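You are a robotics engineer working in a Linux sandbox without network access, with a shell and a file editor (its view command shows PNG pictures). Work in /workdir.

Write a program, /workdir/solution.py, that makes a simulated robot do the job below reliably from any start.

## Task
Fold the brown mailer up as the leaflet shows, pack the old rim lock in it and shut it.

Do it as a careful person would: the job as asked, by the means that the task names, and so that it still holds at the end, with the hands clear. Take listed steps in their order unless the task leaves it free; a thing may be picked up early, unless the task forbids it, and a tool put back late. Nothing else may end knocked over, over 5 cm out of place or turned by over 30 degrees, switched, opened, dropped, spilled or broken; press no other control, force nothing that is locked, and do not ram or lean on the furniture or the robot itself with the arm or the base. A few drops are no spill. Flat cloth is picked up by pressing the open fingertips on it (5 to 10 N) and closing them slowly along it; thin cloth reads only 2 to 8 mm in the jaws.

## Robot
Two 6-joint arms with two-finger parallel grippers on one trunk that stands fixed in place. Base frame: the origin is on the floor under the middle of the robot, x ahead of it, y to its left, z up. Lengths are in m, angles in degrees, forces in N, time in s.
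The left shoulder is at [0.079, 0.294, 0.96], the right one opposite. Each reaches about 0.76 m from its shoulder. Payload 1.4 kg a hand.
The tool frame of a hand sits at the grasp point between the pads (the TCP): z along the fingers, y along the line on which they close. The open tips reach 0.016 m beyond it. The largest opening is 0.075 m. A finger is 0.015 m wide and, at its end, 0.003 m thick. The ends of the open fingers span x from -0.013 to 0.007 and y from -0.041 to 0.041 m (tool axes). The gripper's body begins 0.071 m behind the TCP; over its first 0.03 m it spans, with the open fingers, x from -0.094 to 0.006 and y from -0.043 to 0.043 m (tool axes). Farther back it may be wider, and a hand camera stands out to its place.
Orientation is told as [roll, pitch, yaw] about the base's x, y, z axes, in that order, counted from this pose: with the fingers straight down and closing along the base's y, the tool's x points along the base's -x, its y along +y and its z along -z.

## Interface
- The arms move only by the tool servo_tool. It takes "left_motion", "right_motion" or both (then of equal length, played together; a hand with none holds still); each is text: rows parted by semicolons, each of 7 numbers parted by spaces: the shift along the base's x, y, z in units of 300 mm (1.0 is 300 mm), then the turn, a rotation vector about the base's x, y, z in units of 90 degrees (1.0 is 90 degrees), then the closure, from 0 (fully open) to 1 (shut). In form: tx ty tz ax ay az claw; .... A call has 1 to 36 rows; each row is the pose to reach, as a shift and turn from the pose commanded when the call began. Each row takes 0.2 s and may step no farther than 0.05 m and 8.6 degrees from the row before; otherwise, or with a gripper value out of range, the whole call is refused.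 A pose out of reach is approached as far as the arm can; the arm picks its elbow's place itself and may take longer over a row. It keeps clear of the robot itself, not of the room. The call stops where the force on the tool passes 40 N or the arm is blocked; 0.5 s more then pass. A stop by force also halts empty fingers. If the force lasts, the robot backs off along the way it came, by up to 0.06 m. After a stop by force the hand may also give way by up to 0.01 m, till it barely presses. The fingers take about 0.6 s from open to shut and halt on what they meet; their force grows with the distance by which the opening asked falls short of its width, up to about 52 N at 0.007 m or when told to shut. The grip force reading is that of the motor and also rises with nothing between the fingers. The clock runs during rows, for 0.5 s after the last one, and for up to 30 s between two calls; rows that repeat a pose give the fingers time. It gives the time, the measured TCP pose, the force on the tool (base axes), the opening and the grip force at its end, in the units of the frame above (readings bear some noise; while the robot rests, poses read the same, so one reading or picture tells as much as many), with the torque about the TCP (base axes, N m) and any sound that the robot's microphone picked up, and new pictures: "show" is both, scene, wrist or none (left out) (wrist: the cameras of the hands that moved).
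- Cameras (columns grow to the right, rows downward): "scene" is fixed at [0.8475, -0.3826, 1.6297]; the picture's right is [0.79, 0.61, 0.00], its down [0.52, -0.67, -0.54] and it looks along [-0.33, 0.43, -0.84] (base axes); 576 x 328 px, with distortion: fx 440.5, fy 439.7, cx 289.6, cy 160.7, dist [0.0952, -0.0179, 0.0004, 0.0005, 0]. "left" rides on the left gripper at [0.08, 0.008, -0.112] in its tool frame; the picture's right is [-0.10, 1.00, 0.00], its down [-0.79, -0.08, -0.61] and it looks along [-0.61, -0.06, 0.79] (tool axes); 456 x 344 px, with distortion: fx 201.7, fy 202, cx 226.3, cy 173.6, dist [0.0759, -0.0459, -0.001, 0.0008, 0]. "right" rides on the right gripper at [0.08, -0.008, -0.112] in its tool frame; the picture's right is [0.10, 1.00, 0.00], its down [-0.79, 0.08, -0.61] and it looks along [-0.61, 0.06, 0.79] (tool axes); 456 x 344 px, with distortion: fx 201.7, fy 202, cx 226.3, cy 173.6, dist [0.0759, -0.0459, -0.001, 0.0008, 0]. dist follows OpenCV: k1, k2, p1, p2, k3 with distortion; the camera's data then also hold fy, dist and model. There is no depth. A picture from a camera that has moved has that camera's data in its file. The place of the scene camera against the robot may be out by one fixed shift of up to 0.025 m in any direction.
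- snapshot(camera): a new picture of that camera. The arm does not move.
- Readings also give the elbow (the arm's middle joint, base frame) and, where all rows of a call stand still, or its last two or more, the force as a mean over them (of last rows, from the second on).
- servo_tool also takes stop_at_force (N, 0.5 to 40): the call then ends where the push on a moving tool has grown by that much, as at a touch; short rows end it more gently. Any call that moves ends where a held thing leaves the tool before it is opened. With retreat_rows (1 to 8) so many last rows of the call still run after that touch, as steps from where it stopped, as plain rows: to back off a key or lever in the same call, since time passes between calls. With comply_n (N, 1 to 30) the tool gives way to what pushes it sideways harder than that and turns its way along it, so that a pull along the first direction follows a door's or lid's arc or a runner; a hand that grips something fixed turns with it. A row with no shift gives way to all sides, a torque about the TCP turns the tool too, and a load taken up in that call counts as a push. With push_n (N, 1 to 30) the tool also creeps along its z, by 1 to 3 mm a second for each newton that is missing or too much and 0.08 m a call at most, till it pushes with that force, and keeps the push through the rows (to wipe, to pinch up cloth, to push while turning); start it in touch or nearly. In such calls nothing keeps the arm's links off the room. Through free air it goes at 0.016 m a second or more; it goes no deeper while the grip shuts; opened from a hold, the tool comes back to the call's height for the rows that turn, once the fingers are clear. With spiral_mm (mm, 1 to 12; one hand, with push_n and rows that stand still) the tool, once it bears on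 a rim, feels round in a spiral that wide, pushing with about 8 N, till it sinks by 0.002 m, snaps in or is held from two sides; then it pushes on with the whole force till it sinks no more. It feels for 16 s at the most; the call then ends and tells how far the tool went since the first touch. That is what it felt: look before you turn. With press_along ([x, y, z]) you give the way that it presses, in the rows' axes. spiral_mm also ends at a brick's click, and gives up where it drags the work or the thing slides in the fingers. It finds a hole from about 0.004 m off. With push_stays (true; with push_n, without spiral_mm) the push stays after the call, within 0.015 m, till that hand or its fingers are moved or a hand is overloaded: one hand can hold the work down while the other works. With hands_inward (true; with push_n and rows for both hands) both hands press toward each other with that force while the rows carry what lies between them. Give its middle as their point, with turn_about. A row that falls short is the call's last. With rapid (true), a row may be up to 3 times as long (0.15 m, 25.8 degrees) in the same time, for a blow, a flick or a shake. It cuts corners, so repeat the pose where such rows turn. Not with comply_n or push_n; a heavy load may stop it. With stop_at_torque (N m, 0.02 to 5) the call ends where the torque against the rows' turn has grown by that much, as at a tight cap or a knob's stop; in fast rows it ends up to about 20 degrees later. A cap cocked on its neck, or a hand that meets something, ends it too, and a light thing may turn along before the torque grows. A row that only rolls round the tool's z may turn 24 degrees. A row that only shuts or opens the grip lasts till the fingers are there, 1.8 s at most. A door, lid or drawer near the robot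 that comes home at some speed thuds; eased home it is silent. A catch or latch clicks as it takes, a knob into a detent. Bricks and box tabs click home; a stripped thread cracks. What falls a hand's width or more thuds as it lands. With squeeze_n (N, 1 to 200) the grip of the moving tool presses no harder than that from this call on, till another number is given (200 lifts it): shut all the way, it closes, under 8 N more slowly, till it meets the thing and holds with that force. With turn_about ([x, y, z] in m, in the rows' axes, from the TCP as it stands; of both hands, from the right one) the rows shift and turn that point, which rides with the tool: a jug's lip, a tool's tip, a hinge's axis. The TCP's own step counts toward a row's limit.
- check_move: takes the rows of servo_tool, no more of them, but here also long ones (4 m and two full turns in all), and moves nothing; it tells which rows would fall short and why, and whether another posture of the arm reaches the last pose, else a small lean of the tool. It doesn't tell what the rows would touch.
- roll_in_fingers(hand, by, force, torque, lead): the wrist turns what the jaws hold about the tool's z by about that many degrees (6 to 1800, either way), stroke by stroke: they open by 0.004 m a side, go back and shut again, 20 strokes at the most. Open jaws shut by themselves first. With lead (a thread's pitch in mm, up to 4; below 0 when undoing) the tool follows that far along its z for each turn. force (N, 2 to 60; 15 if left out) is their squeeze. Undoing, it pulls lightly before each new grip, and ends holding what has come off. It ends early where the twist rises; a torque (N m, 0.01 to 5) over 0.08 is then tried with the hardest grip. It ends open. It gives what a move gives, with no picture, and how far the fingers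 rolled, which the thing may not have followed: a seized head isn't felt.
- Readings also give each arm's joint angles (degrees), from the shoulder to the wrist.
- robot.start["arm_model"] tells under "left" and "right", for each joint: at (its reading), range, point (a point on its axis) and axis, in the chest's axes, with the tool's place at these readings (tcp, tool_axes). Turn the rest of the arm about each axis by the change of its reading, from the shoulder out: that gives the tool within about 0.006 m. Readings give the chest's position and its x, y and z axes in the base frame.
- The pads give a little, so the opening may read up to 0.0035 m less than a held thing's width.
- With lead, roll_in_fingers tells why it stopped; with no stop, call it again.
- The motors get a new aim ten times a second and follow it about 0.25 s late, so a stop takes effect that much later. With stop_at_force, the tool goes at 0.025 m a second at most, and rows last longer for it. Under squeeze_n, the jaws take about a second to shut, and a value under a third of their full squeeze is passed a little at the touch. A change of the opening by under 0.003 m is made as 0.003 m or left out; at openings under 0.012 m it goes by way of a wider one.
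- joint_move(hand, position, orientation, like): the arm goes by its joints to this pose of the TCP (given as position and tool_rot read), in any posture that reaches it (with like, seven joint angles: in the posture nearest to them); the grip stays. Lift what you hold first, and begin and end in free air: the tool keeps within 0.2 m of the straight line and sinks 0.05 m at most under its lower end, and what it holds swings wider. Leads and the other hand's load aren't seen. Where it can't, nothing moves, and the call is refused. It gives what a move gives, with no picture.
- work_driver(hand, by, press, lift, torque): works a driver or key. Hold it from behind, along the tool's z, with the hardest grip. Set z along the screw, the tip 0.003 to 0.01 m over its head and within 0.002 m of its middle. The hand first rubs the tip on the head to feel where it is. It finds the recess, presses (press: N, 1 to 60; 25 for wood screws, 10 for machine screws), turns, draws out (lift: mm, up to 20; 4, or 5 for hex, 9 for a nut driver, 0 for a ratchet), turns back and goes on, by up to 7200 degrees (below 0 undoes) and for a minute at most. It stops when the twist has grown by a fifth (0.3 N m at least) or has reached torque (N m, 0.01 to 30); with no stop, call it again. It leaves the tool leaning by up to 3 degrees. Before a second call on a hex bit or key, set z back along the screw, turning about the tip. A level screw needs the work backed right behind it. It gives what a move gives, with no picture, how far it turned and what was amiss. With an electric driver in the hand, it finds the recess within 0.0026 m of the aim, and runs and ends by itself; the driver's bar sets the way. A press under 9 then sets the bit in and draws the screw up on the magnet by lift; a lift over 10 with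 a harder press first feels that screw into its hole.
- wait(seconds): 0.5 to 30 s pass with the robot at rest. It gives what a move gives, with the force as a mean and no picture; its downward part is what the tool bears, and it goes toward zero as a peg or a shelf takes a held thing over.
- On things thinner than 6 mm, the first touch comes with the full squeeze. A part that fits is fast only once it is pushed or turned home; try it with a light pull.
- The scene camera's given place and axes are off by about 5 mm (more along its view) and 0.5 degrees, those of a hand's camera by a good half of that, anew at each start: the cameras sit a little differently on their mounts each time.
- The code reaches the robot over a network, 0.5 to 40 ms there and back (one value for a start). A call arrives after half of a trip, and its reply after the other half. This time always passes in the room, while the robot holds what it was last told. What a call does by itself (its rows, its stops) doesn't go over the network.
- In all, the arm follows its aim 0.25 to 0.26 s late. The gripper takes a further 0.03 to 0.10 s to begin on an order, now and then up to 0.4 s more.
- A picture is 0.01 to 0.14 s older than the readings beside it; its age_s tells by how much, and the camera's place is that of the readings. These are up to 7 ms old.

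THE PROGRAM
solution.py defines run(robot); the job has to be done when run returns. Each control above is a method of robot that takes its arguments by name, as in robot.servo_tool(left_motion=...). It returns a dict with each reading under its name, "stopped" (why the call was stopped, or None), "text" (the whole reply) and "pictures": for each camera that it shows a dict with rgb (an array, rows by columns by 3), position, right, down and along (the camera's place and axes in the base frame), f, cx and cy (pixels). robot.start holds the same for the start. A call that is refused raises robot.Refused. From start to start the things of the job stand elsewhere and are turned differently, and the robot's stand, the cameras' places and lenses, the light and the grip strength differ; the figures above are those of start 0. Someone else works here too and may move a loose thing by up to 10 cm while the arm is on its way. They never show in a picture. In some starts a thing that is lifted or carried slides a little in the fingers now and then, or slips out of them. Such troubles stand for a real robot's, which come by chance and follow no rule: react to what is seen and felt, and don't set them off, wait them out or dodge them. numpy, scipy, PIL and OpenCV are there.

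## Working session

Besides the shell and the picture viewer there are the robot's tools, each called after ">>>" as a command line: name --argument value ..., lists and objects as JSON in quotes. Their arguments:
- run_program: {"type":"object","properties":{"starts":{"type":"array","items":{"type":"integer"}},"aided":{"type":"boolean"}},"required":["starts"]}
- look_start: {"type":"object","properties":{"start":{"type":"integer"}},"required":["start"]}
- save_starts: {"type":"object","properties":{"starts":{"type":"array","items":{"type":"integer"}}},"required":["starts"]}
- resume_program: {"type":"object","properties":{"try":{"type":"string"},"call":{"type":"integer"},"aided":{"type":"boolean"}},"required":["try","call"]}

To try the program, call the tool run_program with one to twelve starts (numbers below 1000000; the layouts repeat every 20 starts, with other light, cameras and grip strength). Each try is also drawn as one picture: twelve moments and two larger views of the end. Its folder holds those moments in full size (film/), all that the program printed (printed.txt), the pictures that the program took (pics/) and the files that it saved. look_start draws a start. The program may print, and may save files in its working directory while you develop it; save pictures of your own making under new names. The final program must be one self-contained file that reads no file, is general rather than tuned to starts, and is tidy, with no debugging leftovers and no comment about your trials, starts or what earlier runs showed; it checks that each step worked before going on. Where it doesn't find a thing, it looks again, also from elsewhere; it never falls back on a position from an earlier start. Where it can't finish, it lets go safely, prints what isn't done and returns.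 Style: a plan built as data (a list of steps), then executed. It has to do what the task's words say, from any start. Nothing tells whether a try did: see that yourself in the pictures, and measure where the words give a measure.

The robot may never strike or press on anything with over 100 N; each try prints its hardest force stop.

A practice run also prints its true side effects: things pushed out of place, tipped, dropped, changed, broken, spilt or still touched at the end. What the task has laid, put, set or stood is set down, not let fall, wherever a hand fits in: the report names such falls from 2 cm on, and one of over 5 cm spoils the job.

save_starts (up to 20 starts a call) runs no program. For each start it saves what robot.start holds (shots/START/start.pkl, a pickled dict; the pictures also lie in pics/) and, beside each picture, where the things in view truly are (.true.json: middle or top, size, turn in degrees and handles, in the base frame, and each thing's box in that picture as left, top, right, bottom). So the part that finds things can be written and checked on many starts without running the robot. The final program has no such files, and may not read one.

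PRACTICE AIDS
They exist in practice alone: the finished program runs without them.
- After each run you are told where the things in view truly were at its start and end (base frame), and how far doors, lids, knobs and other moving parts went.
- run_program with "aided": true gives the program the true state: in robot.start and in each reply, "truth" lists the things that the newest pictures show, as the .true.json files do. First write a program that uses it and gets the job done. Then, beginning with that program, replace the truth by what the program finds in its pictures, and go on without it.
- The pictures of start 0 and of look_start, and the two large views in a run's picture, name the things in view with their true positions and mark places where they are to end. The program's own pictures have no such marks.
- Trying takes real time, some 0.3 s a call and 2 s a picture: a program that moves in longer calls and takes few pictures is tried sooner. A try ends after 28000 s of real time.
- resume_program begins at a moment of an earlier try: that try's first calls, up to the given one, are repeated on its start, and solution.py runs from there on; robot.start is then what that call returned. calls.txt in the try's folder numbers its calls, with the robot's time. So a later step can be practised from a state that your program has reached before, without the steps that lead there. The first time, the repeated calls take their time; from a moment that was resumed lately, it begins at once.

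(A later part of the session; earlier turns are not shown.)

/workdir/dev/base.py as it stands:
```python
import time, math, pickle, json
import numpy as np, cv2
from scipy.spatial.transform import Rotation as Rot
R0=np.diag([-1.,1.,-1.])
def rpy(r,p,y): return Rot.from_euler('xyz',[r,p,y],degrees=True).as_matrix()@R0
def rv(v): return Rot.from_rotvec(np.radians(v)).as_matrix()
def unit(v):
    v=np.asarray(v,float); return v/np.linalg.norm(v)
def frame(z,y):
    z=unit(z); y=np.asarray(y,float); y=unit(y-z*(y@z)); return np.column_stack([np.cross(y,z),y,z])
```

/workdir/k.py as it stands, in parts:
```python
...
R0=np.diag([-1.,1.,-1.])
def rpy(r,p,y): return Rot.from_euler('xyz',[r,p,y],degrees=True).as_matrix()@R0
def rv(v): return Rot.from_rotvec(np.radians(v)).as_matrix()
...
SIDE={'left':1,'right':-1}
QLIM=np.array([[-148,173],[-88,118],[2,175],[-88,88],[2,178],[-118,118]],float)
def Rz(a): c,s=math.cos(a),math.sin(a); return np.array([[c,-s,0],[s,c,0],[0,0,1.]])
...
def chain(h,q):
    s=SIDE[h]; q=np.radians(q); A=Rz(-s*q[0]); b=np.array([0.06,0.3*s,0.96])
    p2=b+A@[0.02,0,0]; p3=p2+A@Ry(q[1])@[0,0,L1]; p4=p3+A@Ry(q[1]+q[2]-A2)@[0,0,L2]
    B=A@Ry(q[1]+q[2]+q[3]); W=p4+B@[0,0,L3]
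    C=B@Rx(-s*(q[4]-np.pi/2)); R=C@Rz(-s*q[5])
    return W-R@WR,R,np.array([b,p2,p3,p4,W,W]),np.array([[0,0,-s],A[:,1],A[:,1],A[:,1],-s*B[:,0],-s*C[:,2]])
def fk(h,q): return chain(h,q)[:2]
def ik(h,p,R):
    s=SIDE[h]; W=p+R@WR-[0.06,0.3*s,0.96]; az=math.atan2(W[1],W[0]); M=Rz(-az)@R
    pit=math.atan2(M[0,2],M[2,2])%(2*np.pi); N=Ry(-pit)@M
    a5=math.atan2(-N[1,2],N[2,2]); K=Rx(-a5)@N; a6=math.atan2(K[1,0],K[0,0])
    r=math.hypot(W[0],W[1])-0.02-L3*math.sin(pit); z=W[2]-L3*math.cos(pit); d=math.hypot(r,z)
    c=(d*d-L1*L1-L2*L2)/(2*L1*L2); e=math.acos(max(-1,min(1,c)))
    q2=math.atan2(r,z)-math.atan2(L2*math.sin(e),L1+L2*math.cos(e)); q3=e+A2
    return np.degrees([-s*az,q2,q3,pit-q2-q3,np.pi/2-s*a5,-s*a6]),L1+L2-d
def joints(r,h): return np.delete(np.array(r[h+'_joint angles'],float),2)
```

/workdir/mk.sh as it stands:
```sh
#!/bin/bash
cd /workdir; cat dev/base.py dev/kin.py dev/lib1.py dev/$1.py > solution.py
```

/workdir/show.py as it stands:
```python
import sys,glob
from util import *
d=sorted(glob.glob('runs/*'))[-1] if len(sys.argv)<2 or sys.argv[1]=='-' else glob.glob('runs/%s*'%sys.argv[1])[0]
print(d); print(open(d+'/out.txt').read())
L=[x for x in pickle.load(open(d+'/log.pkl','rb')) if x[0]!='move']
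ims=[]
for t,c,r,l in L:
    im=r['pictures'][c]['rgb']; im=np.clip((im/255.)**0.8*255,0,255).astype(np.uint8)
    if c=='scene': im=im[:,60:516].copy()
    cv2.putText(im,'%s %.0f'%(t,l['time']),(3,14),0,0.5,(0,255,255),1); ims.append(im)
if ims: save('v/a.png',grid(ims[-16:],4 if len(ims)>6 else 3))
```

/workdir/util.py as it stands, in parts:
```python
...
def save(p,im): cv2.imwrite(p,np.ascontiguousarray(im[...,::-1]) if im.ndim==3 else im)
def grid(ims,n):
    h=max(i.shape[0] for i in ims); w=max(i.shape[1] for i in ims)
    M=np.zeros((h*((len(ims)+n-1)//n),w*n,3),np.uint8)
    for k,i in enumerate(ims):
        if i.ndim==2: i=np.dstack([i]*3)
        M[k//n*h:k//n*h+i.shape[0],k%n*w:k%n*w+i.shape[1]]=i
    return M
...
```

```bash
cd /workdir; python3 show.py | cut -c1-300
```

```text
runs/019_start11
press t=4.7 box[0, 0, 1] -49.0/0 |l [0.1, 5.3, 7.4] e[0.1, 0.3, 2.4] F[0.2, -0.2, -5.2] 
drag t=7.0 box[2, -48, 1] -48.0/0 |l [4.7, -58.6, 11.8] e[4.7, 3.4, 6.8] F[0.2, -2.8, -5.2] 
hold t=8.6 box[0, 0, 1] -48.0/0 |l [-1.5, -7.5, 7.0] e[-4.1, 3.0, -4.8] F[0.3, -0.5, -17.8] |r [35.9, -111.9, -21.1] e[0.9, 0.1, 0.9] F[-0.4, 0.6, -0.4] 
under t=9.7 box[-1, 2, 1] -47.0/0 |r [33.2, -95.9, -28.2] e[-1.8, -11.7, -5.4] F[-2.5, 4.8, -3.4] 
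MARK m1 call 6
up0 t=11.2 box[-1, 2, 1] -47.0/0 |r [33.9, -94.1, -23.7] e[-1.1, -9.8, -5.0] F[-1.4, 5.7, -1.1] fw=5
up10 t=12.6 box[-1, 5, 2] -46.0/0 |r [36.3, -88.0, -14.8] e[1.3, -4.4, -4.4] F[-0.6, 5.0, 2.2] fw=16
up20 t=13.4 box[0, 6, 2] -45.0/0 |r [38.0, -80.8, -3.8] e[3.0, 0.7, -1.3] F[-0.5, 3.9, 3.4] fw=29
  back t=15.5 box[-1, 6, 1] -45.0/0 |r [36.4, -85.9, -29.1] e[1.4, -2.3, -2.1] F[-0.9, 1.3, -0.7] fw=10
up0 t=16.2 box[-1, 6, 1] -45.0/0 |r [35.7, -87.5, -20.3] e[0.7, -3.2, -1.6] F[-1.2, 1.1, -1.1] fw=10
up10 t=17.7 box[-1, 6, 1] -45.0/0 |r [34.4, -88.1, -12.1] e[-0.6, -4.5, -1.6] F[-0.9, 2.8, -0.5] fw=16
up20 t=19.3 box[-1, 6, 1] -45.0/0 |r [34.0, -86.1, -6.4] e[-1.0, -4.6, -3.9] F[0.5, 2.3, 2.8] fw=22
up30 t=20.7 box[0, 8, 2] -44.0/0 |r [36.0, -79.5, 2.3] e[1.0, -1.5, -2.7] F[0.2, 3.6, 3.2] fw=32
up40 t=21.5 box[-1, 10, 2] -43.0/0 |r [36.8, -70.9, 11.4] e[1.8, 2.3, -0.5] F[0.4, 3.0, 3.9] fw=44
up50 t=22.3 box[-1, 10, 1] -43.0/0 |r [36.4, -65.3, 17.5] e[1.4, 2.1, -0.1] F[0.2, 2.4, 4.0] fw=54
  back t=25.1 box[-1, 10, 1] -43.0/0 |r [35.5, -81.7, -27.4] e[0.5, 1.9, -0.5] F[0.4, -0.8, 0.7] fw=24
up0 t=25.8 box[-1, 10, 1] -43.0/0 |r [33.8, -86.4, -18.0] e[-1.2, -2.0, 0.7] F[-0.3, 0.4, -0.5] fw=24
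up10 t=26.5 box[-1, 10, 1] -43.0/0 |r [34.5, -85.7, -9.3] e[-0.5, -2.1, 1.1] F[-0.5, 1.4, -1.2] fw=24
up20 t=27.2 box[-1, 10, 1] -43.0/0 |r [34.5, -82.0, -0.7] e[-0.5, -0.5, 1.7] F[-0.0, 0.4, -0.8] fw=24
up30 t=28.7 box[-1, 10, 1] -43.0/0 |r [35.0, -80.8, 3.3] e[0.0, -2.9, -1.7] F[0.0, 1.9, -0.0] fw=28
up40 t=30.2 box[-1, 10, 1] -43.0/0 |r [34.6, -76.7, 9.4] e[-0.4, -3.5, -2.4] F[0.3, 3.1, 1.0] fw=36
up50 t=31.6 box[-1, 10, 1] -43.0/0 |r [34.3, -70.7, 16.4] e[-0.7, -3.4, -1.3] F[0.2, 5.2, 0.8] fw=47
up60 t=32.6 box[-1, 10, 1] -43.0/0 |r [38.1, -68.2, 25.3] e[3.1, -0.1, -2.4] F[-0.2, 4.8, 1.0] fw=54
up70 t=33.5 box[-1, 10, 1] -43.0/0 |r [36.6, -64.7, 27.9] e[1.6, -1.5, -2.6] F[-0.3, 4.8, 1.8] fw=59
up80 t=34.2 box[-1, 10, 1] -43.0/0 |r [36.2, -58.7, 31.1] e[1.2, -0.7, -1.4] F[-0.4, 4.9, 2.1] fw=67
up90 t=35.0 box[-1, 10, 1] -43.0/0 |r [35.9, -51.4, 34.5] e[0.9, 1.1, 1.0] F[-0.4, 4.5, 2.4] fw=77
  back t=38.4 box[-1, 10, 1] -43.0/0 |r [34.2, -85.5, -11.2] e[-0.8, -1.8, -0.8] F[-0.1, 0.7, -0.1] fw=38
up20 t=39.1 box[-1, 10, 1] -43.0/0 |r [33.9, -83.1, -2.1] e[-1.1, -1.6, 0.4] F[-0.0, 0.7, -0.2] fw=38
up30 t=39.9 box[-1, 10, 1] -43.0/0 |r [36.2, -74.6, 6.6] e[1.2, 3.4, 1.5] F[0.3, -0.1, -0.1] fw=38
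up40 t=40.6 box[-1, 10, 1] -43.0/0 |r [35.3, -75.3, 8.6] e[0.3, -2.1, -3.2] F[0.3, -0.3, 1.2] fw=39
up50 t=42.0 box[-1, 10, 1] -43.0/0 |r [34.8, -69.7, 15.8] e[-0.2, -2.3, -1.9] F[0.3, 0.6, 2.0] fw=49
up60 t=43.0 box[-1, 10, 1] -43.0/0 |r [35.5, -68.1, 25.1] e[0.5, 0.0, -2.6] F[0.9, -0.8, 3.6] fw=55
up70 t=44.4 box[-1, 10, 1] -43.0/0 |r [35.0, -65.4, 28.5] e[-0.0, -2.2, -2.1] F[0.2, 1.3, 3.1] fw=59
up80 t=45.2 box[-1, 10, 1] -43.0/0 |r [34.3, -59.6, 31.3] e[-0.7, -1.6, -1.2] F[0.2, 1.4, 2.8] fw=67
up90 t=45.9 box[-1, 10, 1] -43.0/0 |r [33.9, -54.2, 33.3] e[-1.1, -1.7, -0.2] F[-0.1, 2.4, 1.8] fw=74
up100 t=46.6 box[-1, 10, 1] -43.0/0 |r [33.5, -48.6, 34.9] e[-1.5, -1.7, 1.3] F[0.1, 3.1, 1.5] fw=81
up110 t=47.5 box[-1, 10, 1] -43.0/0 |r [34.2, -40.4, 35.0] e[-0.8, 1.0, 2.4] F[0.3, 3.7, 0.9] fw=92
up120 t=48.2 box[-1, 10, 1] -43.0/0 |r [34.8, -35.3, 33.4] e[-0.2, 0.8, 2.7] F[-0.0, 3.7, -0.3] fw=98
up130 t=49.7 box[-1, 10, 1] -43.0/0 |r [36.8, -27.9, 31.3] e[1.8, 3.3, 3.4] F[-0.2, 2.3, -0.8] fw=107
  back t=52.8 box[-1, 10, 1] -43.0/0 |r [34.5, -70.5, 15.4] e[-0.5, -3.1, -2.3] F[-0.7, 0.9, -0.9] fw=54
  wait t=57.6 box[-1, 10, 1] -43.0/0 |r [34.5, -70.3, 15.4] e[-0.5, -3.0, -2.3] F[-0.6, 0.8, -0.8] fw=54
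  wait t=62.3 box[-1, 10, 1] -43.0/0 |r [34.7, -70.2, 15.4] e[-0.3, -2.8, -2.3] F[-0.6, 0.8, -0.8] fw=54
MARK m3 call 58
```

```bash
cd /workdir; cat > dev/lib1.py <<'E'
TIP=np.array([0.0005,0,0.0155]); OPEN=0.075
KP=np.array([80,80,80,10,10,10.]); FRIC=np.array([0.25,0.7,0.43,0.4,0.4,0.35])
BALLS=np.array([[0,0,0,.012],[-.022,0,-.065,.04],[-.065,0,-.08,.035],[-.05,0,-.112,.04],[-.044,0,-.174,.035],[.085,0,-.123,.02],[0,.04,-.075,.01],[0,-.04,-.075,.01]])
def margin(h,p,R):
    q,sl=ik(h,p,R); P=p+BALLS[:,:3]@R.T
    d=np.stack([P[:,0]-0.153,np.maximum(P[:,2]-0.855,0.805-P[:,2])],-1)
    pl=(np.linalg.norm(np.maximum(d,0),axis=-1)+np.minimum(d.max(-1),0)-BALLS[:,3]-0.01).min()
    return min(sl*1000,pl*1000,2*np.min(q-QLIM[:,0]),2*np.min(QLIM[:,1]-q))
class W:
    """waypoint: point y (tool y offset) of the fingertip line at p; force F acts at tool y offset fy; opening w"""
    def __init__(s,p,R,F=(0,0,0),w=0.,y=0.,fy=None):
        s.p=np.array(p,float); s.R=R; s.F=np.array(F,float); s.w=w; s.y=y; s.fy=y if fy is None else fy
    def tcp(s): return s.p-s.R@(TIP+[0,s.y,0])
    def at(s,y): return W(s.p+s.R[:,1]*(y-s.y),s.R,s.F,s.w,y,s.fy)
    def but(s,**k):
        o=W(s.p,s.R,s.F,s.w,s.y,s.fy); o.__dict__.update({a:(np.array(b,float) if a in'pF' else b) for a,b in k.items()}); return o
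def mix(a,b,t):
    d=Rot.from_matrix(b.R@a.R.T).as_rotvec(); L=lambda x,y:x+(y-x)*t
    return W(L(a.p,b.p),Rot.from_rotvec(d*t).as_matrix()@a.R,L(a.F,b.F),L(a.w,b.w),L(a.y,b.y),L(a.fy,b.fy))
DQ={3:{'left':np.array([-0.15,-0.07,0.31,0.34,1.18,-2.29]),'right':np.array([0.45,-0.09,0.5,-0.48,1.61,-2.25])}}
class Rig:
    def __init__(s,robot,state=None):
        s.r=robot; s.last=robot.start; s.log=[]; s.ncall=0; s.T={}
        s.cmd={h:s.read(h) for h in SIDE}; s.dq=DQ[3]
        s.dirn={h:np.zeros(6) for h in SIDE}
        s.aim={h:W(*s.tip(h,0),w=OPEN) for h in SIDE}
        if state:
            s.__dict__.update(pickle.load(open(state,'rb'))); s.aim={h:W(**a) for h,a in s.aim.items()}
        s.note(s.last)
    def mark(s,name):
        d={k:v for k,v in s.__dict__.items() if k not in('r','log')}; d['aim']={h:a.__dict__ for h,a in s.aim.items()}
        pickle.dump(d,open(name+'.pkl','wb')); s.out('MARK',name,'call',s.ncall)
    def out(s,*a): print(*a,file=open('out.txt','a'))
    def note(s,r):
        for t in r.get('truth',[]): s.T[t['name'].replace('brown mailer ','')]=t
    def read(s,h): return np.array(s.last[h+'_position'],float),rpy(*s.last[h+'_tool_rot'])
    def tip(s,h,y=None):
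        p,R=fk(h,ik(h,*s.read(h))[0]+s.dq[h]); return p+R@(TIP+[0,s.aim[h].y if y is None else y,0]),R
    def go(s,left=None,right=None,v=0.03,w=7.0,hold=0,shut=False,**kw):
        paths={h:[s.aim[h]]+([t] if isinstance(t,W) else list(t)) for h,t in (('left',left),('right',right)) if t is not None}
        rows={h:[] for h in paths}
        for k in range(max(len(p) for p in paths.values())-1):
            seg={h:(P[min(k,len(P)-1)],P[min(k+1,len(P)-1)]) for h,P in paths.items()}
            n=max(max(1,math.ceil(np.linalg.norm(b.tcp()-a.tcp())/v+np.linalg.norm(b.F-a.F)/4-0.05),math.ceil(np.degrees(Rot.from_matrix(b.R@a.R.T).magnitude())/w+np.linalg.norm(b.F-a.F)/4-0.05)) for a,b in seg.values())
            for h,(a,b) in seg.items(): rows[h]+=[mix(a,b,i/n) for i in range(1,n+1)]
        for h in rows:
            rows[h]+=[rows[h][-1]]*hold; q0=ik(h,s.aim[h].tcp(),s.aim[h].R)[0]; s.aim[h]=rows[h][-1]; out=[]
            for a in rows[h]:
                q,sl=ik(h,a.tcp(),a.R)
                if margin(h,a.tcp(),a.R)<-8: s.dump(); raise RuntimeError('REACH %s %s %.3f %.0f'%(h,np.round(q),sl,margin(h,a.tcp(),a.R)))
                s.dirn[h]=np.clip(s.dirn[h]+(q-q0)/0.2,-1,1); q0=q
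                _,_,pts,ax=chain(h,q); tau=np.cross(ax,a.at(a.fy).p-pts)@a.F
                out.append((*fk(h,q-s.dq[h]+FRIC*s.dirn[h]+np.degrees(tau/KP)),1. if shut==h else min(1,max(0,1-a.w/OPEN))))
            rows[h]=out
        N=len(next(iter(rows.values())))
        for a in range(0,N,36):
            args=dict(kw)
            if a+36<N: args.pop('show',None)
            for h in rows:
                p0,Ra=s.cmd[h]
                args[h+'_motion']=';'.join(' '.join('%.6f'%x for x in [*((p-p0)/0.3),*(Rot.from_matrix(R@Ra.T).as_rotvec()/(np.pi/2)),c]) for p,R,c in rows[h][a:a+36])
                s.cmd[h]=rows[h][a:a+36][-1][:2]
            s.last=s.r.servo_tool(**args); s.ncall+=1; s.note(s.last)
            s.log.append(('move',list(rows),dict(s.cmd),{k:v for k,v in s.last.items() if k!='pictures'},dict(s.dirn)))
            if s.last['stopped']:
                s.out('STOPPED',s.last['stopped'])
                for h in SIDE: s.cmd[h]=s.read(h); s.aim[h]=W(*s.tip(h),w=s.aim[h].w,y=s.aim[h].y)
                break
        return s.last
    def force(s,h):
        q=ik(h,*s.read(h))[0]; tau=np.radians(ik(h,*s.cmd[h])[0]-q-FRIC*s.dirn[h])*KP
        _,_,pts,ax=chain(h,q+s.dq[h]); J=np.cross(ax,s.tip(h,s.aim[h].fy)[0]-pts); W=1/(np.radians(FRIC)*KP)
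        return np.linalg.lstsq(J*W[:,None],tau*W,rcond=None)[0]
    def snap(s,cam,tag=''):
        r=s.r.snapshot(camera=cam); s.ncall+=1; s.note(r); s.log.append((tag,cam,r,s.last)); return r
    def dump(s): pickle.dump(s.log,open('log.pkl','wb'))
    def box(s):
        m=s.T['brown mailer']; c=np.array(m['centre']); a=np.radians(m['yaw']); c[2]=0.74
        return c,Rz(a)
    def say(s,tag,hs=('left','right'),parts=()):
        c,A=s.B; m=s.T['brown mailer']; f=lambda x,n=0:'('+' '.join('%.*f'%(n,y) for y in x)+')'
        out='%s t=%.0f box%s %.0f/%s'%(tag,s.last['time'],f(A.T@(m['centre']-c)*1000),m['yaw'],m['tilt'])
        for h in hs:
            p,R=s.tip(h); a=s.aim[h]
            out+=' |%s %s e%s r%s F%s w%.0f/%.0f'%(h[0],f(A.T@(p-c)*1000),f(A.T@(p-a.p)*1000),f(A.T@Rot.from_matrix(R@a.R.T).as_rotvec(degrees=True)),f(A.T@s.force(h)),s.last[h+'_width']*1000,s.last[h+'_grip_force'])
        now={t['name'].replace('brown mailer ',''):t for t in s.last.get('truth',[])}
        out+=' '+' '.join('%s=%.0f'%(''.join(w[0] for w in k.split()),t['now']) for k,t in sorted(now.items()) if abs(t.get('now',0))>=1)
        for line in s.last['text'].split('\n'):
            if 'sound' in line or 'click' in line or 'hear' in line: out+=' '+line
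        s.out(out)
    def P(s,u,v,z): c,A=s.B; return c+A@np.array([u,v,z])/1000
    def O(s,cam,tilt=0,toward=0):
        """camera side at azimuth cam (box frame); fingers lean by tilt so that they point toward azimuth toward"""
        A=s.B[1]; t=np.radians(toward)
        return A@rv(np.array([np.sin(t),-np.cos(t),0])*tilt)@Rz(np.radians(cam-180))@R0
    def F(s,u,v,z): return s.B[1]@np.array([u,v,z],float)
E
cat > dev/e9.py <<'E'
def run(robot):
    g=Rig(robot); g.B=g.box(); P,O,F=g.P,g.O,g.F
    try:
        U=28; R=lambda a:O(180,a,-90); sg=np.sign(R(0)[:,1]@F(0,1,0)); h='right'
        def at(a,w,vi,z=3,f=0,fy=None): return W(P(U,vi,z),R(a),F(0,0,-f),w/1000,sg*w/2000,fy)
        g.go(right=[at(-3,75,-27,100),at(-3,75,-27,12)]); g.say('above',[h])
        g.go(right=[at(-3,75,-27),at(-3,75,-27,f=14,fy=0)],v=0.008); g.say('press',[h]); g.snap(h)
        g.go(right=at(-3,71,-29,f=14,fy=0),shut=h,squeeze_n=10,hold=3); g.say('bite',[h]); g.mark('m1')
        g.go(right=at(-3,71,-29,f=18),shut=h); g.say('shift',[h])
        d=20
        for th in (0,5,10,20,30,40,50,60):
            x=d+47.5*np.cos(np.radians(th)); z=47.5*np.sin(np.radians(th))-2.5; a=np.degrees(np.arctan2(z,x)); w=np.hypot(x,z)
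            g.go(right=at(a,w,-29,f=18,fy=sg*(w/2000+0.015)),shut=h,w=4); g.say('th%d a%.0f w%.0f'%(th,a,w),[h])
            if th in(10,40): g.snap(h)
        g.go(right=[at(a,75,-29,f=5),at(a,75,-29,z=70)],squeeze_n=200); g.say('off',[h]); g.snap(h)
    finally: g.dump()
E
./mk.sh e9
```

```text
(no output)
```

>>> run_program --starts '[3]' --aided true

```text
start 3: the program crashed; ended at 18 s after 11 calls; force stops 0; side effects: lock mailer is still touched; picture: runs/020_start3/film.png
truly, at the start (base frame, m): brown mailer middle [0.392, -0.008, 0.741], turned -16.0 degrees; old rim lock middle [0.588, -0.172, 0.75], turned 35.0 degrees; brown mailer inside top [0.393, -0.004, 0.743], turned -16.0 degrees; brown mailer front wall middle [0.373, -0.078, 0.741], turned to 0.0 degrees (shut 90.0, open 0.0); brown mailer left back ear middle [0.31, 0.09, 0.741], turned to 0.0 degrees (shut 90.0, open 0.0); brown mailer left inner wall middle [0.232, 0.037, 0.741], turned to 0.0 degrees (shut 90.0, open 0.0); brown mailer left wall top middle [0.258, 0.03, 0.741], turned to -0.0 degrees (shut 90.0, open 0.0); brown mailer left outer wall middle [0.284, 0.023, 0.741], turned to -0.0 degrees (shut 90.0, open 0.0); brown mailer left front ear middle [0.271, -0.048, 0.741], turned to -0.0 degrees (shut 90.0, open 0.0); brown mailer right front ear middle [0.475, -0.106, 0.741], turned to -0.0 degrees (shut 90.0, open 0.0); brown mailer left lid wing middle [0.341, 0.159, 0.741], turned to 0.0 degrees (shut 90.0, open 0.0); brown mailer back wall middle [0.412, 0.063, 0.741], turned to -0.0 degrees (shut 90.0, open 0.0); brown mailer lid middle [0.432, 0.132, 0.741], turned to -0.0 degrees (shut 90.0, open 0.0); brown mailer right outer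 wall middle [0.501, -0.038, 0.741], turned to -0.0 degrees (shut 90.0, open 0.0); brown mailer right wall top middle [0.527, -0.045, 0.741], turned to 0.0 degrees (shut 90.0, open 0.0); brown mailer tuck flap middle [0.45, 0.198, 0.741], turned to -0.0 degrees (shut 90.0, open 0.0)
truly, at the end (base frame, m): brown mailer middle [0.391, -0.015, 0.741], turned -16.0 degrees; old rim lock middle [0.588, -0.172, 0.75], turned 35.0 degrees; brown mailer inside top [0.393, -0.011, 0.743], turned -16.0 degrees; brown mailer front wall middle [0.371, -0.085, 0.742], turned to 0.1 degrees (shut 90.0, open 0.0); brown mailer right front ear middle [0.473, -0.114, 0.742], turned to 0.0 degrees (shut 90.0, open 0.0); brown mailer right outer wall middle [0.5, -0.046, 0.742], turned to 0.0 degrees (shut 90.0, open 0.0); brown mailer back wall middle [0.412, 0.056, 0.742], turned to 0.0 degrees (shut 90.0, open 0.0); brown mailer right wall top middle [0.526, -0.054, 0.742], turned to -0.0 degrees (shut 90.0, open 0.0); brown mailer right back ear middle [0.513, 0.025, 0.742], turned to 0.0 degrees (shut 90.0, open 0.0); brown mailer left front ear middle [0.27, -0.055, 0.742], turned to 0.0 degrees (shut 90.0, open 0.0); brown mailer right inner wall middle [0.551, -0.061, 0.742], turned to -0.0 degrees (shut 90.0, open 0.0); brown mailer left outer wall middle [0.283, 0.016, 0.742], turned to 0.0 degrees (shut 90.0, open 0.0); brown mailer left back ear middle [0.309, 0.084, 0.742], turned to 0.0 degrees (shut 90.0, open 0.0); brown mailer left wall top middle [0.257, 0.024, 0.742], turned to -0.0 degrees (shut 90.0, open 0.0); brown mailer lid middle [0.432, 0.125, 0.742], turned to -0.0 degrees (shut 90.0, open 0.0); brown mailer right lid wing middle [0.522, 0.1, 0.742],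 turned to 0.0 degrees (shut 90.0, open 0.0)
truly, parts that move: brown mailer front wall turns from 90 (shut) to 0 (open) degrees: 0 at the start, 0 to 10.8 on the way, 0.1 at the end; brown mailer left back ear turns from 90 (shut) to 0 (open) degrees: 0 at the start, 0 to 0 on the way, 0 at the end; brown mailer left inner wall turns from 90 (shut) to 0 (open) degrees: 0 at the start, 0 to 0 on the way, -0 at the end; brown mailer left wall top turns from 90 (shut) to 0 (open) degrees: -0 at the start, -0 to -0 on the way, -0 at the end; brown mailer left outer wall turns from 90 (shut) to 0 (open) degrees: -0 at the start, -0 to -0 on the way, 0 at the end; brown mailer left front ear turns from 90 (shut) to 0 (open) degrees: -0 at the start, -0 to -0 on the way, 0 at the end; brown mailer right front ear turns from 90 (shut) to 0 (open) degrees: -0 at the start, -0 to -0 on the way, 0 at the end; brown mailer left lid wing turns from 90 (shut) to 0 (open) degrees: 0 at the start, 0 to 0 on the way, 0 at the end
Traceback (most recent call last):
  File "solution.py", line 142, in run
    g.go(right=at(a,w,-29,f=18,fy=sg*(w/2000+0.015)),shut=h,w=4); g.say('th%d a%.0f w%.0f'%(th,a,w),[h])
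    ~~~~^^^^^^^^^^^^^^^^^^^^^^^^^^^^^^^^^^^^^^^^^^^^^^^^^^^^^^^^
  File "solution.py", line 83, in go
    if margin(h,a.tcp(),a.R)<-8: s.dump(); raise RuntimeError('REACH %s %s %.3f %.0f'%(h,np.round(q),sl,margin(h,a.tcp(),a.R)))
                                           ^^^^^^^^^^^^^^^^^^^^^^^^^^^^^^^^^^^^^^^^^^^^^^^^^^^^^^^^^^^^^^^^^^^^^^^^^^^^^^^^^^^^
RuntimeError: REACH right [ 36.  79.  29.  93. 106.  55.] 0.005 -10
```

```bash
cd /workdir; python3 show.py | cut -c1-300
```

```text
runs/020_start3
above t=2 box(0 0 1) -16/0 |r (27 -27 12) e(-1 0 0) r(0 -0 -0) F(0 -0 1) w75/0 
press t=4 box(0 0 1) -16/0 |r (27 -30 0) e(-1 -3 -3) r(-1 -0 -0) F(-0 0 -12) w75/0 
bite t=10 box(1 -2 1) -16/0 |r (26 -32 0) e(-2 -3 -3) r(-1 0 0) F(0 0 -13) w63/11 
MARK m1 call 4
shift t=11 box(1 -2 1) -16/0 |r (25 -33 -1) e(-3 -4 -4) r(-1 0 0) F(0 -0 -16) w63/11 
th0 a-2 w68 t=12 box(1 -2 1) -16/0 |r (25 -36 -1) e(-3 -7 -4) r(-2 0 0) F(-0 0 -17) w63/10 fw=2
th5 a1 w67 t=13 box(1 -2 1) -16/0 |r (25 -35 -1) e(-3 -6 -4) r(-1 0 0) F(-0 0 -17) w63/10 fw=6
th10 a5 w67 t=14 box(1 -2 1) -16/0 |r (25 -35 -0) e(-3 -6 -3) r(-1 1 0) F(-0 0 -18) w63/8 fw=11
th20 a12 w66 t=16 box(1 -5 1) -16/0 |r (29 -23 -3) e(1 6 -6) r(1 -1 -0) F(0 -1 -15) w26/0 
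th30 a19 w65 t=18 box(1 -7 1) -16/0 |r (30 -18 -7) e(2 11 -10) r(1 -1 -0) F(0 -1 -15) w5/0 
```

```bash
cd /workdir; python3 -c "
from util import *
L=[x for x in pickle.load(open('runs/020_start3/log.pkl','rb')) if x[0]!='move']
ims=[cv2.resize((255*(x[2]['pictures']['right']['rgb'][100:230,130:330]/255.)**0.7).astype(np.uint8),None,fx=4,fy=4,interpolation=cv2.INTER_CUBIC) for x in L]
save('v/b.png',grid(ims,2))
"
```

```text
(no output)
```

View /workdir/v/b.png

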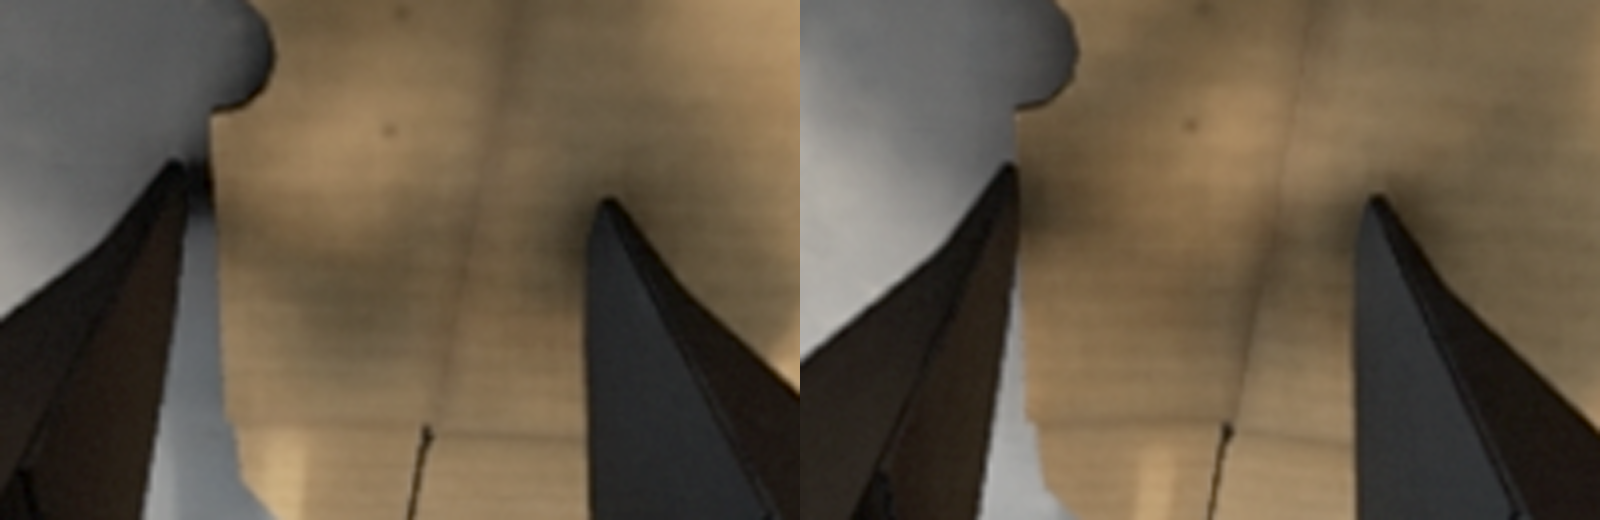

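```bash
cd /workdir; cat > dev/e9.py <<'E'
def bite(g,h,U,S,f,a0):
        g.B=g.box(); P,O,F=g.P,g.O,g.F
        R=lambda a:O(180,a,-90); sg=np.sign(R(0)[:,1]@F(0,1,0))
        def at(a,w,vi,z=3,f=0,fy=None): return W(P(U,vi,z),R(a),F(0,0,-f),w/1000,sg*w/2000,fy)
        go=lambda x,**k: g.go(**{h:x},**k)
        go([at(a0,75,-25,40),at(a0,75,-25,12)],squeeze_n=200)
        go([at(a0,75,-25),at(a0,75,-25,f=f,fy=0)],v=0.008); g.say('press S%d f%d'%(S,f),[h])
        go(at(a0,70,-27,f=f,fy=0),shut=h,squeeze_n=S,hold=3); g.say('bite',[h])
        d=22
        for th in (3,10,15,20,30,40,50):
            x=d+47.5*np.cos(np.radians(th)); z=47.5*np.sin(np.radians(th))-2.5; a=np.degrees(np.arctan2(z,x)); w=np.hypot(x,z)
            go(at(a,w,-27,f=f,fy=sg*(w/2000+0.012)),shut=h,w=4); g.say('th%d a%.0f w%.0f'%(th,a,w),[h])
            if g.last[h+'_width']<0.045: break
        g.snap(h)
        go([at(a,75,-27,f=5),at(a,75,-27,z=50)],squeeze_n=200); g.say('off',[h])
        return g.T['front wall']['now']>8
def run(robot):
    g=Rig(robot)
    try:
        for U,S,f,a0 in ((-28,16,22,-3),(-28,22,26,-3),(-28,16,22,-6)):
            if bite(g,'left',U,S,f,a0): break
    finally: g.dump()
E
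./mk.sh e9
```

```text
(no output)
```

>>> run_program --starts '[3]' --aided true

```text
start 3: the program crashed; ended at 6 s after 4 calls; force stops 0; side effects: lock mailer front is still touched; picture: runs/021_start3/film.png
truly, at the start (base frame, m): brown mailer middle [0.392, -0.008, 0.741], turned -16.0 degrees; old rim lock middle [0.588, -0.172, 0.75], turned 35.0 degrees; brown mailer inside top [0.393, -0.004, 0.743], turned -16.0 degrees; brown mailer front wall middle [0.373, -0.078, 0.741], turned to 0.0 degrees (shut 90.0, open 0.0); brown mailer left back ear middle [0.31, 0.09, 0.741], turned to 0.0 degrees (shut 90.0, open 0.0); brown mailer left inner wall middle [0.232, 0.037, 0.741], turned to 0.0 degrees (shut 90.0, open 0.0); brown mailer left wall top middle [0.258, 0.03, 0.741], turned to -0.0 degrees (shut 90.0, open 0.0); brown mailer left outer wall middle [0.284, 0.023, 0.741], turned to -0.0 degrees (shut 90.0, open 0.0); brown mailer left front ear middle [0.271, -0.048, 0.741], turned to -0.0 degrees (shut 90.0, open 0.0); brown mailer right front ear middle [0.475, -0.106, 0.741], turned to -0.0 degrees (shut 90.0, open 0.0); brown mailer left lid wing middle [0.341, 0.159, 0.741], turned to 0.0 degrees (shut 90.0, open 0.0); brown mailer back wall middle [0.412, 0.063, 0.741], turned to -0.0 degrees (shut 90.0, open 0.0); brown mailer lid middle [0.432, 0.132, 0.741], turned to -0.0 degrees (shut 90.0, open 0.0); brown mailer right outer wall middle [0.501, -0.038, 0.741], turned to -0.0 degrees (shut 90.0, open 0.0); brown mailer right wall top middle [0.527, -0.045, 0.741], turned to 0.0 degrees (shut 90.0, open 0.0); brown mailer tuck flap middle [0.45, 0.198, 0.741], turned to -0.0 degrees (shut 90.0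, open 0.0)
truly, at the end (base frame, m): brown mailer middle [0.394, -0.003, 0.742], turned -16.0 degrees; old rim lock middle [0.588, -0.172, 0.75], turned 35.0 degrees; brown mailer inside top [0.395, 0.001, 0.743], turned -16.0 degrees; brown mailer front wall middle [0.374, -0.073, 0.741], turned to -0.0 degrees (shut 90.0, open 0.0); brown mailer left front ear middle [0.272, -0.043, 0.742], turned to 0.0 degrees (shut 90.0, open 0.0); brown mailer left outer wall middle [0.286, 0.028, 0.742], turned to 0.0 degrees (shut 90.0, open 0.0); brown mailer left wall top middle [0.26, 0.036, 0.742], turned to -0.0 degrees (shut 90.0, open 0.0); brown mailer left inner wall middle [0.234, 0.043, 0.742], turned to -0.0 degrees (shut 90.0, open 0.0); brown mailer back wall middle [0.414, 0.068, 0.742], turned to -0.0 degrees (shut 90.0, open 0.0); brown mailer left back ear middle [0.312, 0.096, 0.742], turned to 0.0 degrees (shut 90.0, open 0.0); brown mailer right front ear middle [0.476, -0.101, 0.742], turned to 0.0 degrees (shut 90.0, open 0.0); brown mailer right outer wall middle [0.502, -0.033, 0.742], turned to 0.0 degrees (shut 90.0, open 0.0); brown mailer right wall top middle [0.529, -0.041, 0.742], turned to 0.0 degrees (shut 90.0, open 0.0); brown mailer right back ear middle [0.516, 0.038, 0.742], turned to 0.0 degrees (shut 90.0, open 0.0); brown mailer left lid wing middle [0.344, 0.164, 0.742], turned to 0.0 degrees (shut 90.0, open 0.0); brown mailer lid middle [0.434, 0.137, 0.742], turned to 0.0 degrees (shut 90.0, open 0.0)
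truly, parts that move: brown mailer front wall turns from 90 (shut) to 0 (open) degrees: 0 at the start, 0 to 0 on the way, -0 at the end; brown mailer left back ear turns from 90 (shut) to 0 (open) degrees: 0 at the start, 0 to 0 on the way, 0 at the end; brown mailer left inner wall turns from 90 (shut) to 0 (open) degrees: 0 at the start, 0 to 0 on the way, -0 at the end; brown mailer left wall top turns from 90 (shut) to 0 (open) degrees: -0 at the start, -0 to -0 on the way, -0 at the end; brown mailer left outer wall turns from 90 (shut) to 0 (open) degrees: -0 at the start, -0 to -0 on the way, 0 at the end; brown mailer left front ear turns from 90 (shut) to 0 (open) degrees: -0 at the start, -0 to -0 on the way, 0 at the end; brown mailer right front ear turns from 90 (shut) to 0 (open) degrees: -0 at the start, -0 to -0 on the way, 0 at the end; brown mailer left lid wing turns from 90 (shut) to 0 (open) degrees: 0 at the start, 0 to 0 on the way, 0 at the end
Traceback (most recent call last):
  File "solution.py", line 150, in run
    if bite(g,'left',U,S,f,a0): break
       ~~~~^^^^^^^^^^^^^^^^^^^
  File "solution.py", line 141, in bite
    go(at(a,w,-27,f=f,fy=sg*(w/2000+0.012)),shut=h,w=4); g.say('th%d a%.0f w%.0f'%(th,a,w),[h])
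    ~~^^^^^^^^^^^^^^^^^^^^^^^^^^^^^^^^^^^^^^^^^^^^^^^^^
  File "solution.py", line 134, in <lambda>
    go=lambda x,**k: g.go(**{h:x},**k)
                     ~~~~^^^^^^^^^^^^^
  File "solution.py", line 96, in go
    s.last=s.r.servo_tool(**args); s.ncall+=1; s.note(s.last)
           ~~~~~~~~~~~~~~^^^^^^^^
Refused: row 1 steps farther than a row can; nothing moved
```

```bash
cd /workdir; python3 show.py | cut -c1-300
```

```text
runs/021_start3
press S16 f22 t=5 box(0 0 2) -16/0 |l (-54 -1 10) e(-26 24 7) r(2 1 1) F(2 -0 3) w75/0 
bite t=6 box(1 5 2) -16/0 |l (-54 -5 8) e(-26 22 5) r(1 1 2) F(2 1 4) w52/0 
```

```bash
cd /workdir; python3 -c "
from k import *
for x in pickle.load(open('runs/021_start3/log.pkl','rb')):
    r=x[3]; print(r['stopped'],np.round(ik('left',*x[2]['left'])[0],1),joints(r,'left'),x[2]['left'][0].round(3),r['left_position'],r['left_wrist_force'])
print(pickle.load(open('runs/021_start3/log.pkl','rb'))[1][3]['text'][:600])
"; cut -c1-200 runs/021_start3/calls.txt
```

```text
None [49.7 66.7 52.1 62.9 91.7 35.3] [48.7 54.8 60.3 65.8 91.5 36.6] [ 0.343 -0.066  0.759] [0.3364, -0.0481, 0.8222] [-7.5, 9.7, 0.7]
None [49.7 74.5 55.8 56.  93.8 35.6] [48.9 58.5 67.6 56.6 92.3 36.6] [ 0.332 -0.044  0.682] [0.3287, -0.0383, 0.7626] [1.5, -1.5, 8.2]
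None [49.6 74.  56.  55.9 93.8 35.5] [48.9 58.5 67.8 56.  91.6 36.6] [ 0.334 -0.044  0.685] [0.3283, -0.0402, 0.7617] [-2.7, 3.6, 5.5]
time: 4.6
left_position: [0.3287, -0.0383, 0.7626]
left_tool_rot: [3.5, 0.9, -12.4]
left_wrist_force: [1.5, -1.5, 8.2]
left_ft_torque: [-0.35, 0.04, 0.16]
left_width: 0.075
left_grip_force: 0.1
left_joint angles: [48.9, 58.5, 0.0, 67.6, 56.6, 92.3, 36.6]
left_elbow: [0.2211, 0.1149, 1.098]
right_position: [0.3318, -0.2136, 0.9529]
right_tool_rot: [0.4, -0.1, -0.1]
right_wrist_force: [0.0, -0.8, 0.9]
right_ft_torque: [-0.02, 0.02, 0.01]
right_width: 0.075
right_grip_force: 0.0
right_joint angles: [15.1, 12.1, 0.0, 97.3, 70.4, 89.6, 15.2]
right_elbow: [0.1329, -0.2797, 1.218]
left joints allow a
1 2.4 s servo_tool
2 4.6 s servo_tool
3 6.3 s servo_tool
```

```bash
cd /workdir; python3 - <<'E'
s=open('dev/lib1.py').read()
s=s.replace("    def force(s,h):","""    def park(s,h): return W([0.27,0.36*SIDE[h],0.97],rpy(0,0,0),w=s.aim[h].w)
    def settle(s,h,tol=0.004):
        for k in range(5):
            if np.linalg.norm(s.tip(h)[0]-s.aim[h].p)<tol: return
            s.go(**{h:s.aim[h]},hold=1)
        s.out('UNSETTLED',h,np.round(s.tip(h)[0]-s.aim[h].p,3))
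    def force(s,h):""")
s=s.replace("np.linalg.norm(b.F-a.F)/4-0.05),math","np.linalg.norm(b.F-a.F)/4-0.05),math.ceil(np.linalg.norm(a.F)*abs(b.fy-b.y-a.fy+a.y)/0.3+abs(b.fy-a.fy)*np.linalg.norm(a.F)/0.3),math")
open('dev/lib1.py','w').write(s)
s=open('dev/e9.py').read()
s=s.replace("squeeze_n=200)\n        go([at(a0,75,-25)","squeeze_n=200); g.settle(h)\n        go([at(a0,75,-25)").replace("    try:\n","    try:\n        g.go(right=g.park('right'))\n")
open('dev/e9.py','w').write(s)
E
./mk.sh e9
```

```text
(no output)
```

>>> run_program --starts '[3]' --aided true

```text
start 3: the program ran to its end; ended at 46 s after 30 calls; force stops 0; side effects: none; picture: runs/022_start3/film.png
truly, at the start (base frame, m): brown mailer middle [0.392, -0.008, 0.741], turned -16.0 degrees; old rim lock middle [0.588, -0.172, 0.75], turned 35.0 degrees; brown mailer inside top [0.393, -0.004, 0.743], turned -16.0 degrees; brown mailer front wall middle [0.373, -0.078, 0.741], turned to 0.0 degrees (shut 90.0, open 0.0); brown mailer left back ear middle [0.31, 0.09, 0.741], turned to 0.0 degrees (shut 90.0, open 0.0); brown mailer left inner wall middle [0.232, 0.037, 0.741], turned to 0.0 degrees (shut 90.0, open 0.0); brown mailer left wall top middle [0.258, 0.03, 0.741], turned to -0.0 degrees (shut 90.0, open 0.0); brown mailer left outer wall middle [0.284, 0.023, 0.741], turned to -0.0 degrees (shut 90.0, open 0.0); brown mailer left front ear middle [0.271, -0.048, 0.741], turned to -0.0 degrees (shut 90.0, open 0.0); brown mailer right front ear middle [0.475, -0.106, 0.741], turned to -0.0 degrees (shut 90.0, open 0.0); brown mailer left lid wing middle [0.341, 0.159, 0.741], turned to 0.0 degrees (shut 90.0, open 0.0); brown mailer back wall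 middle [0.412, 0.063, 0.741], turned to -0.0 degrees (shut 90.0, open 0.0); brown mailer lid middle [0.432, 0.132, 0.741], turned to -0.0 degrees (shut 90.0, open 0.0); brown mailer right outer wall middle [0.501, -0.038, 0.741], turned to -0.0 degrees (shut 90.0, open 0.0); brown mailer right wall top middle [0.527, -0.045, 0.741], turned to 0.0 degrees (shut 90.0, open 0.0); brown mailer tuck flap middle [0.45, 0.198, 0.741], turned to -0.0 degrees (shut 90.0, open 0.0)
truly, at the end (base frame, m): brown mailer middle [0.392, -0.004, 0.742], turned -16.0 degrees; old rim lock middle [0.588, -0.172, 0.75], turned 35.0 degrees; brown mailer inside top [0.393, 0.0, 0.743], turned -16.0 degrees; brown mailer front wall middle [0.372, -0.073, 0.746], turned to 10.1 degrees (shut 90.0, open 0.0); brown mailer left front ear middle [0.27, -0.043, 0.745], turned to 0.0 degrees (shut 90.0, open 0.0); brown mailer left outer wall middle [0.284, 0.028, 0.742], turned to 0.1 degrees (shut 90.0, open 0.0); brown mailer left wall top middle [0.258, 0.035, 0.742], turned to -0.0 degrees (shut 90.0, open 0.0); brown mailer right front ear middle [0.474, -0.102, 0.745], turned to 0.1 degrees (shut 90.0, open 0.0); brown mailer back wall middle [0.413, 0.067, 0.742], turned to -0.0 degrees (shut 90.0, open 0.0); brown mailer left inner wall middle [0.232, 0.043, 0.742], turned to -0.0 degrees (shut 90.0, open 0.0); brown mailer right outer wall middle [0.5, -0.035, 0.742], turned to 0.1 degrees (shut 90.0, open 0.0); brown mailer left back ear middle [0.31, 0.095, 0.742], turned to 0.0 degrees (shut 90.0, open 0.0); brown mailer right wall top middle [0.526, -0.043, 0.742], turned to -0.0 degrees (shut 90.0, open 0.0); brown mailer right back ear middle [0.514, 0.036, 0.742], turned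 to 0.0 degrees (shut 90.0, open 0.0); brown mailer right inner wall middle [0.552, -0.05, 0.742], turned to -0.0 degrees (shut 90.0, open 0.0); brown mailer lid middle [0.433, 0.136, 0.742], turned to -0.0 degrees (shut 90.0, open 0.0)
truly, parts that move: brown mailer front wall turns from 90 (shut) to 0 (open) degrees: 0 at the start, 0 to 31 on the way, 10.1 at the end; brown mailer left back ear turns from 90 (shut) to 0 (open) degrees: 0 at the start, 0 to 0 on the way, 0 at the end; brown mailer left inner wall turns from 90 (shut) to 0 (open) degrees: 0 at the start, 0 to 0 on the way, -0 at the end; brown mailer left wall top turns from 90 (shut) to 0 (open) degrees: -0 at the start, -0 to -0 on the way, -0 at the end; brown mailer left outer wall turns from 90 (shut) to 0 (open) degrees: -0 at the start, -0 to 0.1 on the way, 0.1 at the end; brown mailer left front ear turns from 90 (shut) to 0 (open) degrees: -0 at the start, -0 to -0 on the way, 0 at the end; brown mailer right front ear turns from 90 (shut) to 0 (open) degrees: -0 at the start, -0 to 0.1 on the way, 0.1 at the end; brown mailer left lid wing turns from 90 (shut) to 0 (open) degrees: 0 at the start, 0 to 0 on the way, 0 at the end
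```

```bash
cd /workdir; python3 show.py | cut -c1-300
```

```text
runs/022_start3
press S16 f22 t=7 box(0 0 1) -16/0 |l (-28 -25 1) e(-0 -0 -2) r(-0 -0 -0) F(-0 0 -20) w75/0 
bite t=8 box(0 -1 1) -16/0 |l (-28 -32 0) e(0 -5 -3) r(-1 -0 -0) F(0 0 -20) w61/5 
th3 a-0 w69 t=10 box(0 -1 1) -16/0 |l (-27 -32 1) e(1 -5 -2) r(-2 -0 -0) F(0 0 -19) w60/14 fw=5
th10 a5 w69 t=11 box(0 -1 1) -16/0 |l (-27 -32 1) e(1 -5 -2) r(-1 -0 -0) F(0 0 -20) w60/13 fw=10
th15 a8 w69 t=12 box(0 -1 1) -16/0 |l (-26 -31 1) e(2 -4 -2) r(-1 -1 -0) F(-0 1 -18) w60/14 fw=14
th20 a12 w68 t=16 box(1 -3 1) -16/0 |l (-28 -15 -4) e(0 12 -7) r(1 0 -0) F(-1 -1 -18) w13/0 
off t=18 box(1 -2 2) -16/0 |l (-30 -30 52) e(-2 -3 2) r(-0 0 -0) F(0 0 -1) w75/0 
press S22 f26 t=21 box(0 0 2) -16/0 |l (-30 -24 0) e(-2 1 -3) r(-0 0 -0) F(0 0 -24) w74/0 
bite t=23 box(0 -1 1) -16/0 |l (-29 -31 -0) e(-1 -4 -3) r(-1 0 0) F(0 0 -25) w60/18 
th3 a-0 w69 t=25 box(0 -1 1) -16/0 |l (-28 -32 -0) e(-0 -5 -3) r(-2 0 0) F(0 0 -24) w60/19 fw=5
th10 a5 w69 t=27 box(0 -1 1) -16/0 |l (-28 -32 -0) e(-0 -5 -3) r(-2 -0 0) F(0 1 -23) w59/20 fw=10
th15 a8 w69 t=27 box(0 -1 1) -16/0 |l (-28 -32 -0) e(-0 -5 -3) r(-1 -0 0) F(0 1 -23) w59/18 fw=14
th20 a12 w68 t=29 box(0 0 1) -16/0 |l (-29 -27 -2) e(-1 -0 -5) r(-1 0 -0) F(-0 1 -22) w42/0 fw=2
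off t=31 box(-0 1 2) -16/0 |l (-31 -31 51) e(-3 -4 1) r(-0 0 -0) F(0 1 0) w75/0 fw=2
press S16 f22 t=35 box(0 0 2) -16/0 |l (-29 -26 4) e(-1 -1 1) r(-1 0 0) F(0 0 -22) w74/0 fw=2
bite t=36 box(1 -2 2) -16/0 |l (-29 -40 1) e(-1 -13 -2) r(-3 0 0) F(1 1 -22) w48/7 fw=3
th3 a-0 w69 t=39 box(1 -2 2) -16/0 |l (-28 -40 0) e(0 -13 -3) r(-3 0 0) F(0 1 -21) w45/13 fw=6
th10 a5 w69 t=40 box(1 -2 1) -16/0 |l (-28 -40 -0) e(0 -13 -3) r(-3 -0 0) F(0 1 -19) w45/13 fw=11
th15 a8 w69 t=40 box(1 -2 1) -16/0 |l (-28 -39 -1) e(0 -12 -4) r(-3 -0 0) F(0 2 -19) w45/13 fw=14
th20 a12 w68 t=41 box(1 -2 1) -16/0 |l (-28 -39 -1) e(0 -12 -4) r(-2 -0 0) F(0 2 -19) w45/13 fw=17
th30 a19 w67 t=42 box(1 -2 1) -16/0 |l (-27 -39 -2) e(1 -12 -5) r(-3 -1 0) F(-0 3 -17) w45/13 fw=24
th40 a26 w65 t=44 box(1 -2 1) -16/0 |l (-27 -40 -3) e(1 -13 -6) r(-2 -1 -1) F(-0 3 -17) w44/14 fw=31
off t=46 box(-1 5 2) -16/0 |l (-31 -30 52) e(-3 -3 2) r(-0 1 -0) F(1 0 0) w73/0 fw=10
```

```bash
cd /workdir; cat > dev/e9.py <<'E'
def bite(g,h,e,phi,L,cam,part,S=12,f=20,a0=-4,top=32):
        g.B=g.box(); P,O,F=g.P,g.O,g.F; n=np.array([np.cos(np.radians(phi)),np.sin(np.radians(phi))])
        R=lambda a:O(cam,a,phi); sg=-np.sign(R(0)[:,1]@F(*n,0))
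        def at(a,w,d,z=3,f=0,k=1): return W(P(*(np.array(e)-n*d),z),R(a),F(0,0,-f),w/1000,sg*w/2000,sg*w/2000*k)
        go=lambda x,**k: g.go(**{h:x},**k)
        go([at(a0,75,71,70),at(a0,75,71,12)],squeeze_n=200); g.settle(h)
        go([at(a0,75,71),at(a0,75,71,f=f,k=0.4)],v=0.008); g.say('press %s'%part,[h])
        go(at(a0,69,69,f=f,k=0.4),shut=h,squeeze_n=S,hold=3); g.say('bite',[h])
        go([at(a,67,69,f=f,k=1.3) for a in np.linspace(4,top,5)],shut=h,w=8); g.say('roll',[h])
        go([at(top,75,69,f=5),at(top-10,75,69,z=60)],squeeze_n=200); g.say('off',[h])
        return g.T[part]['now']>8
def run(robot):
    g=Rig(robot)
    try:
        g.go(right=g.park('right'))
        for a in ((('left',(-28,-97),-90,47.5,180,'front wall')),('left',(-190,-25),180,47,-90,'left inner wall'),('left',(0,236),90,43,180,'tuck flap')):
            for k in range(3):
                try:
                    if bite(g,*a): break
                except RuntimeError as e: g.out(e); break
    finally: g.dump()
E
./mk.sh e9
```

```text
(no output)
```

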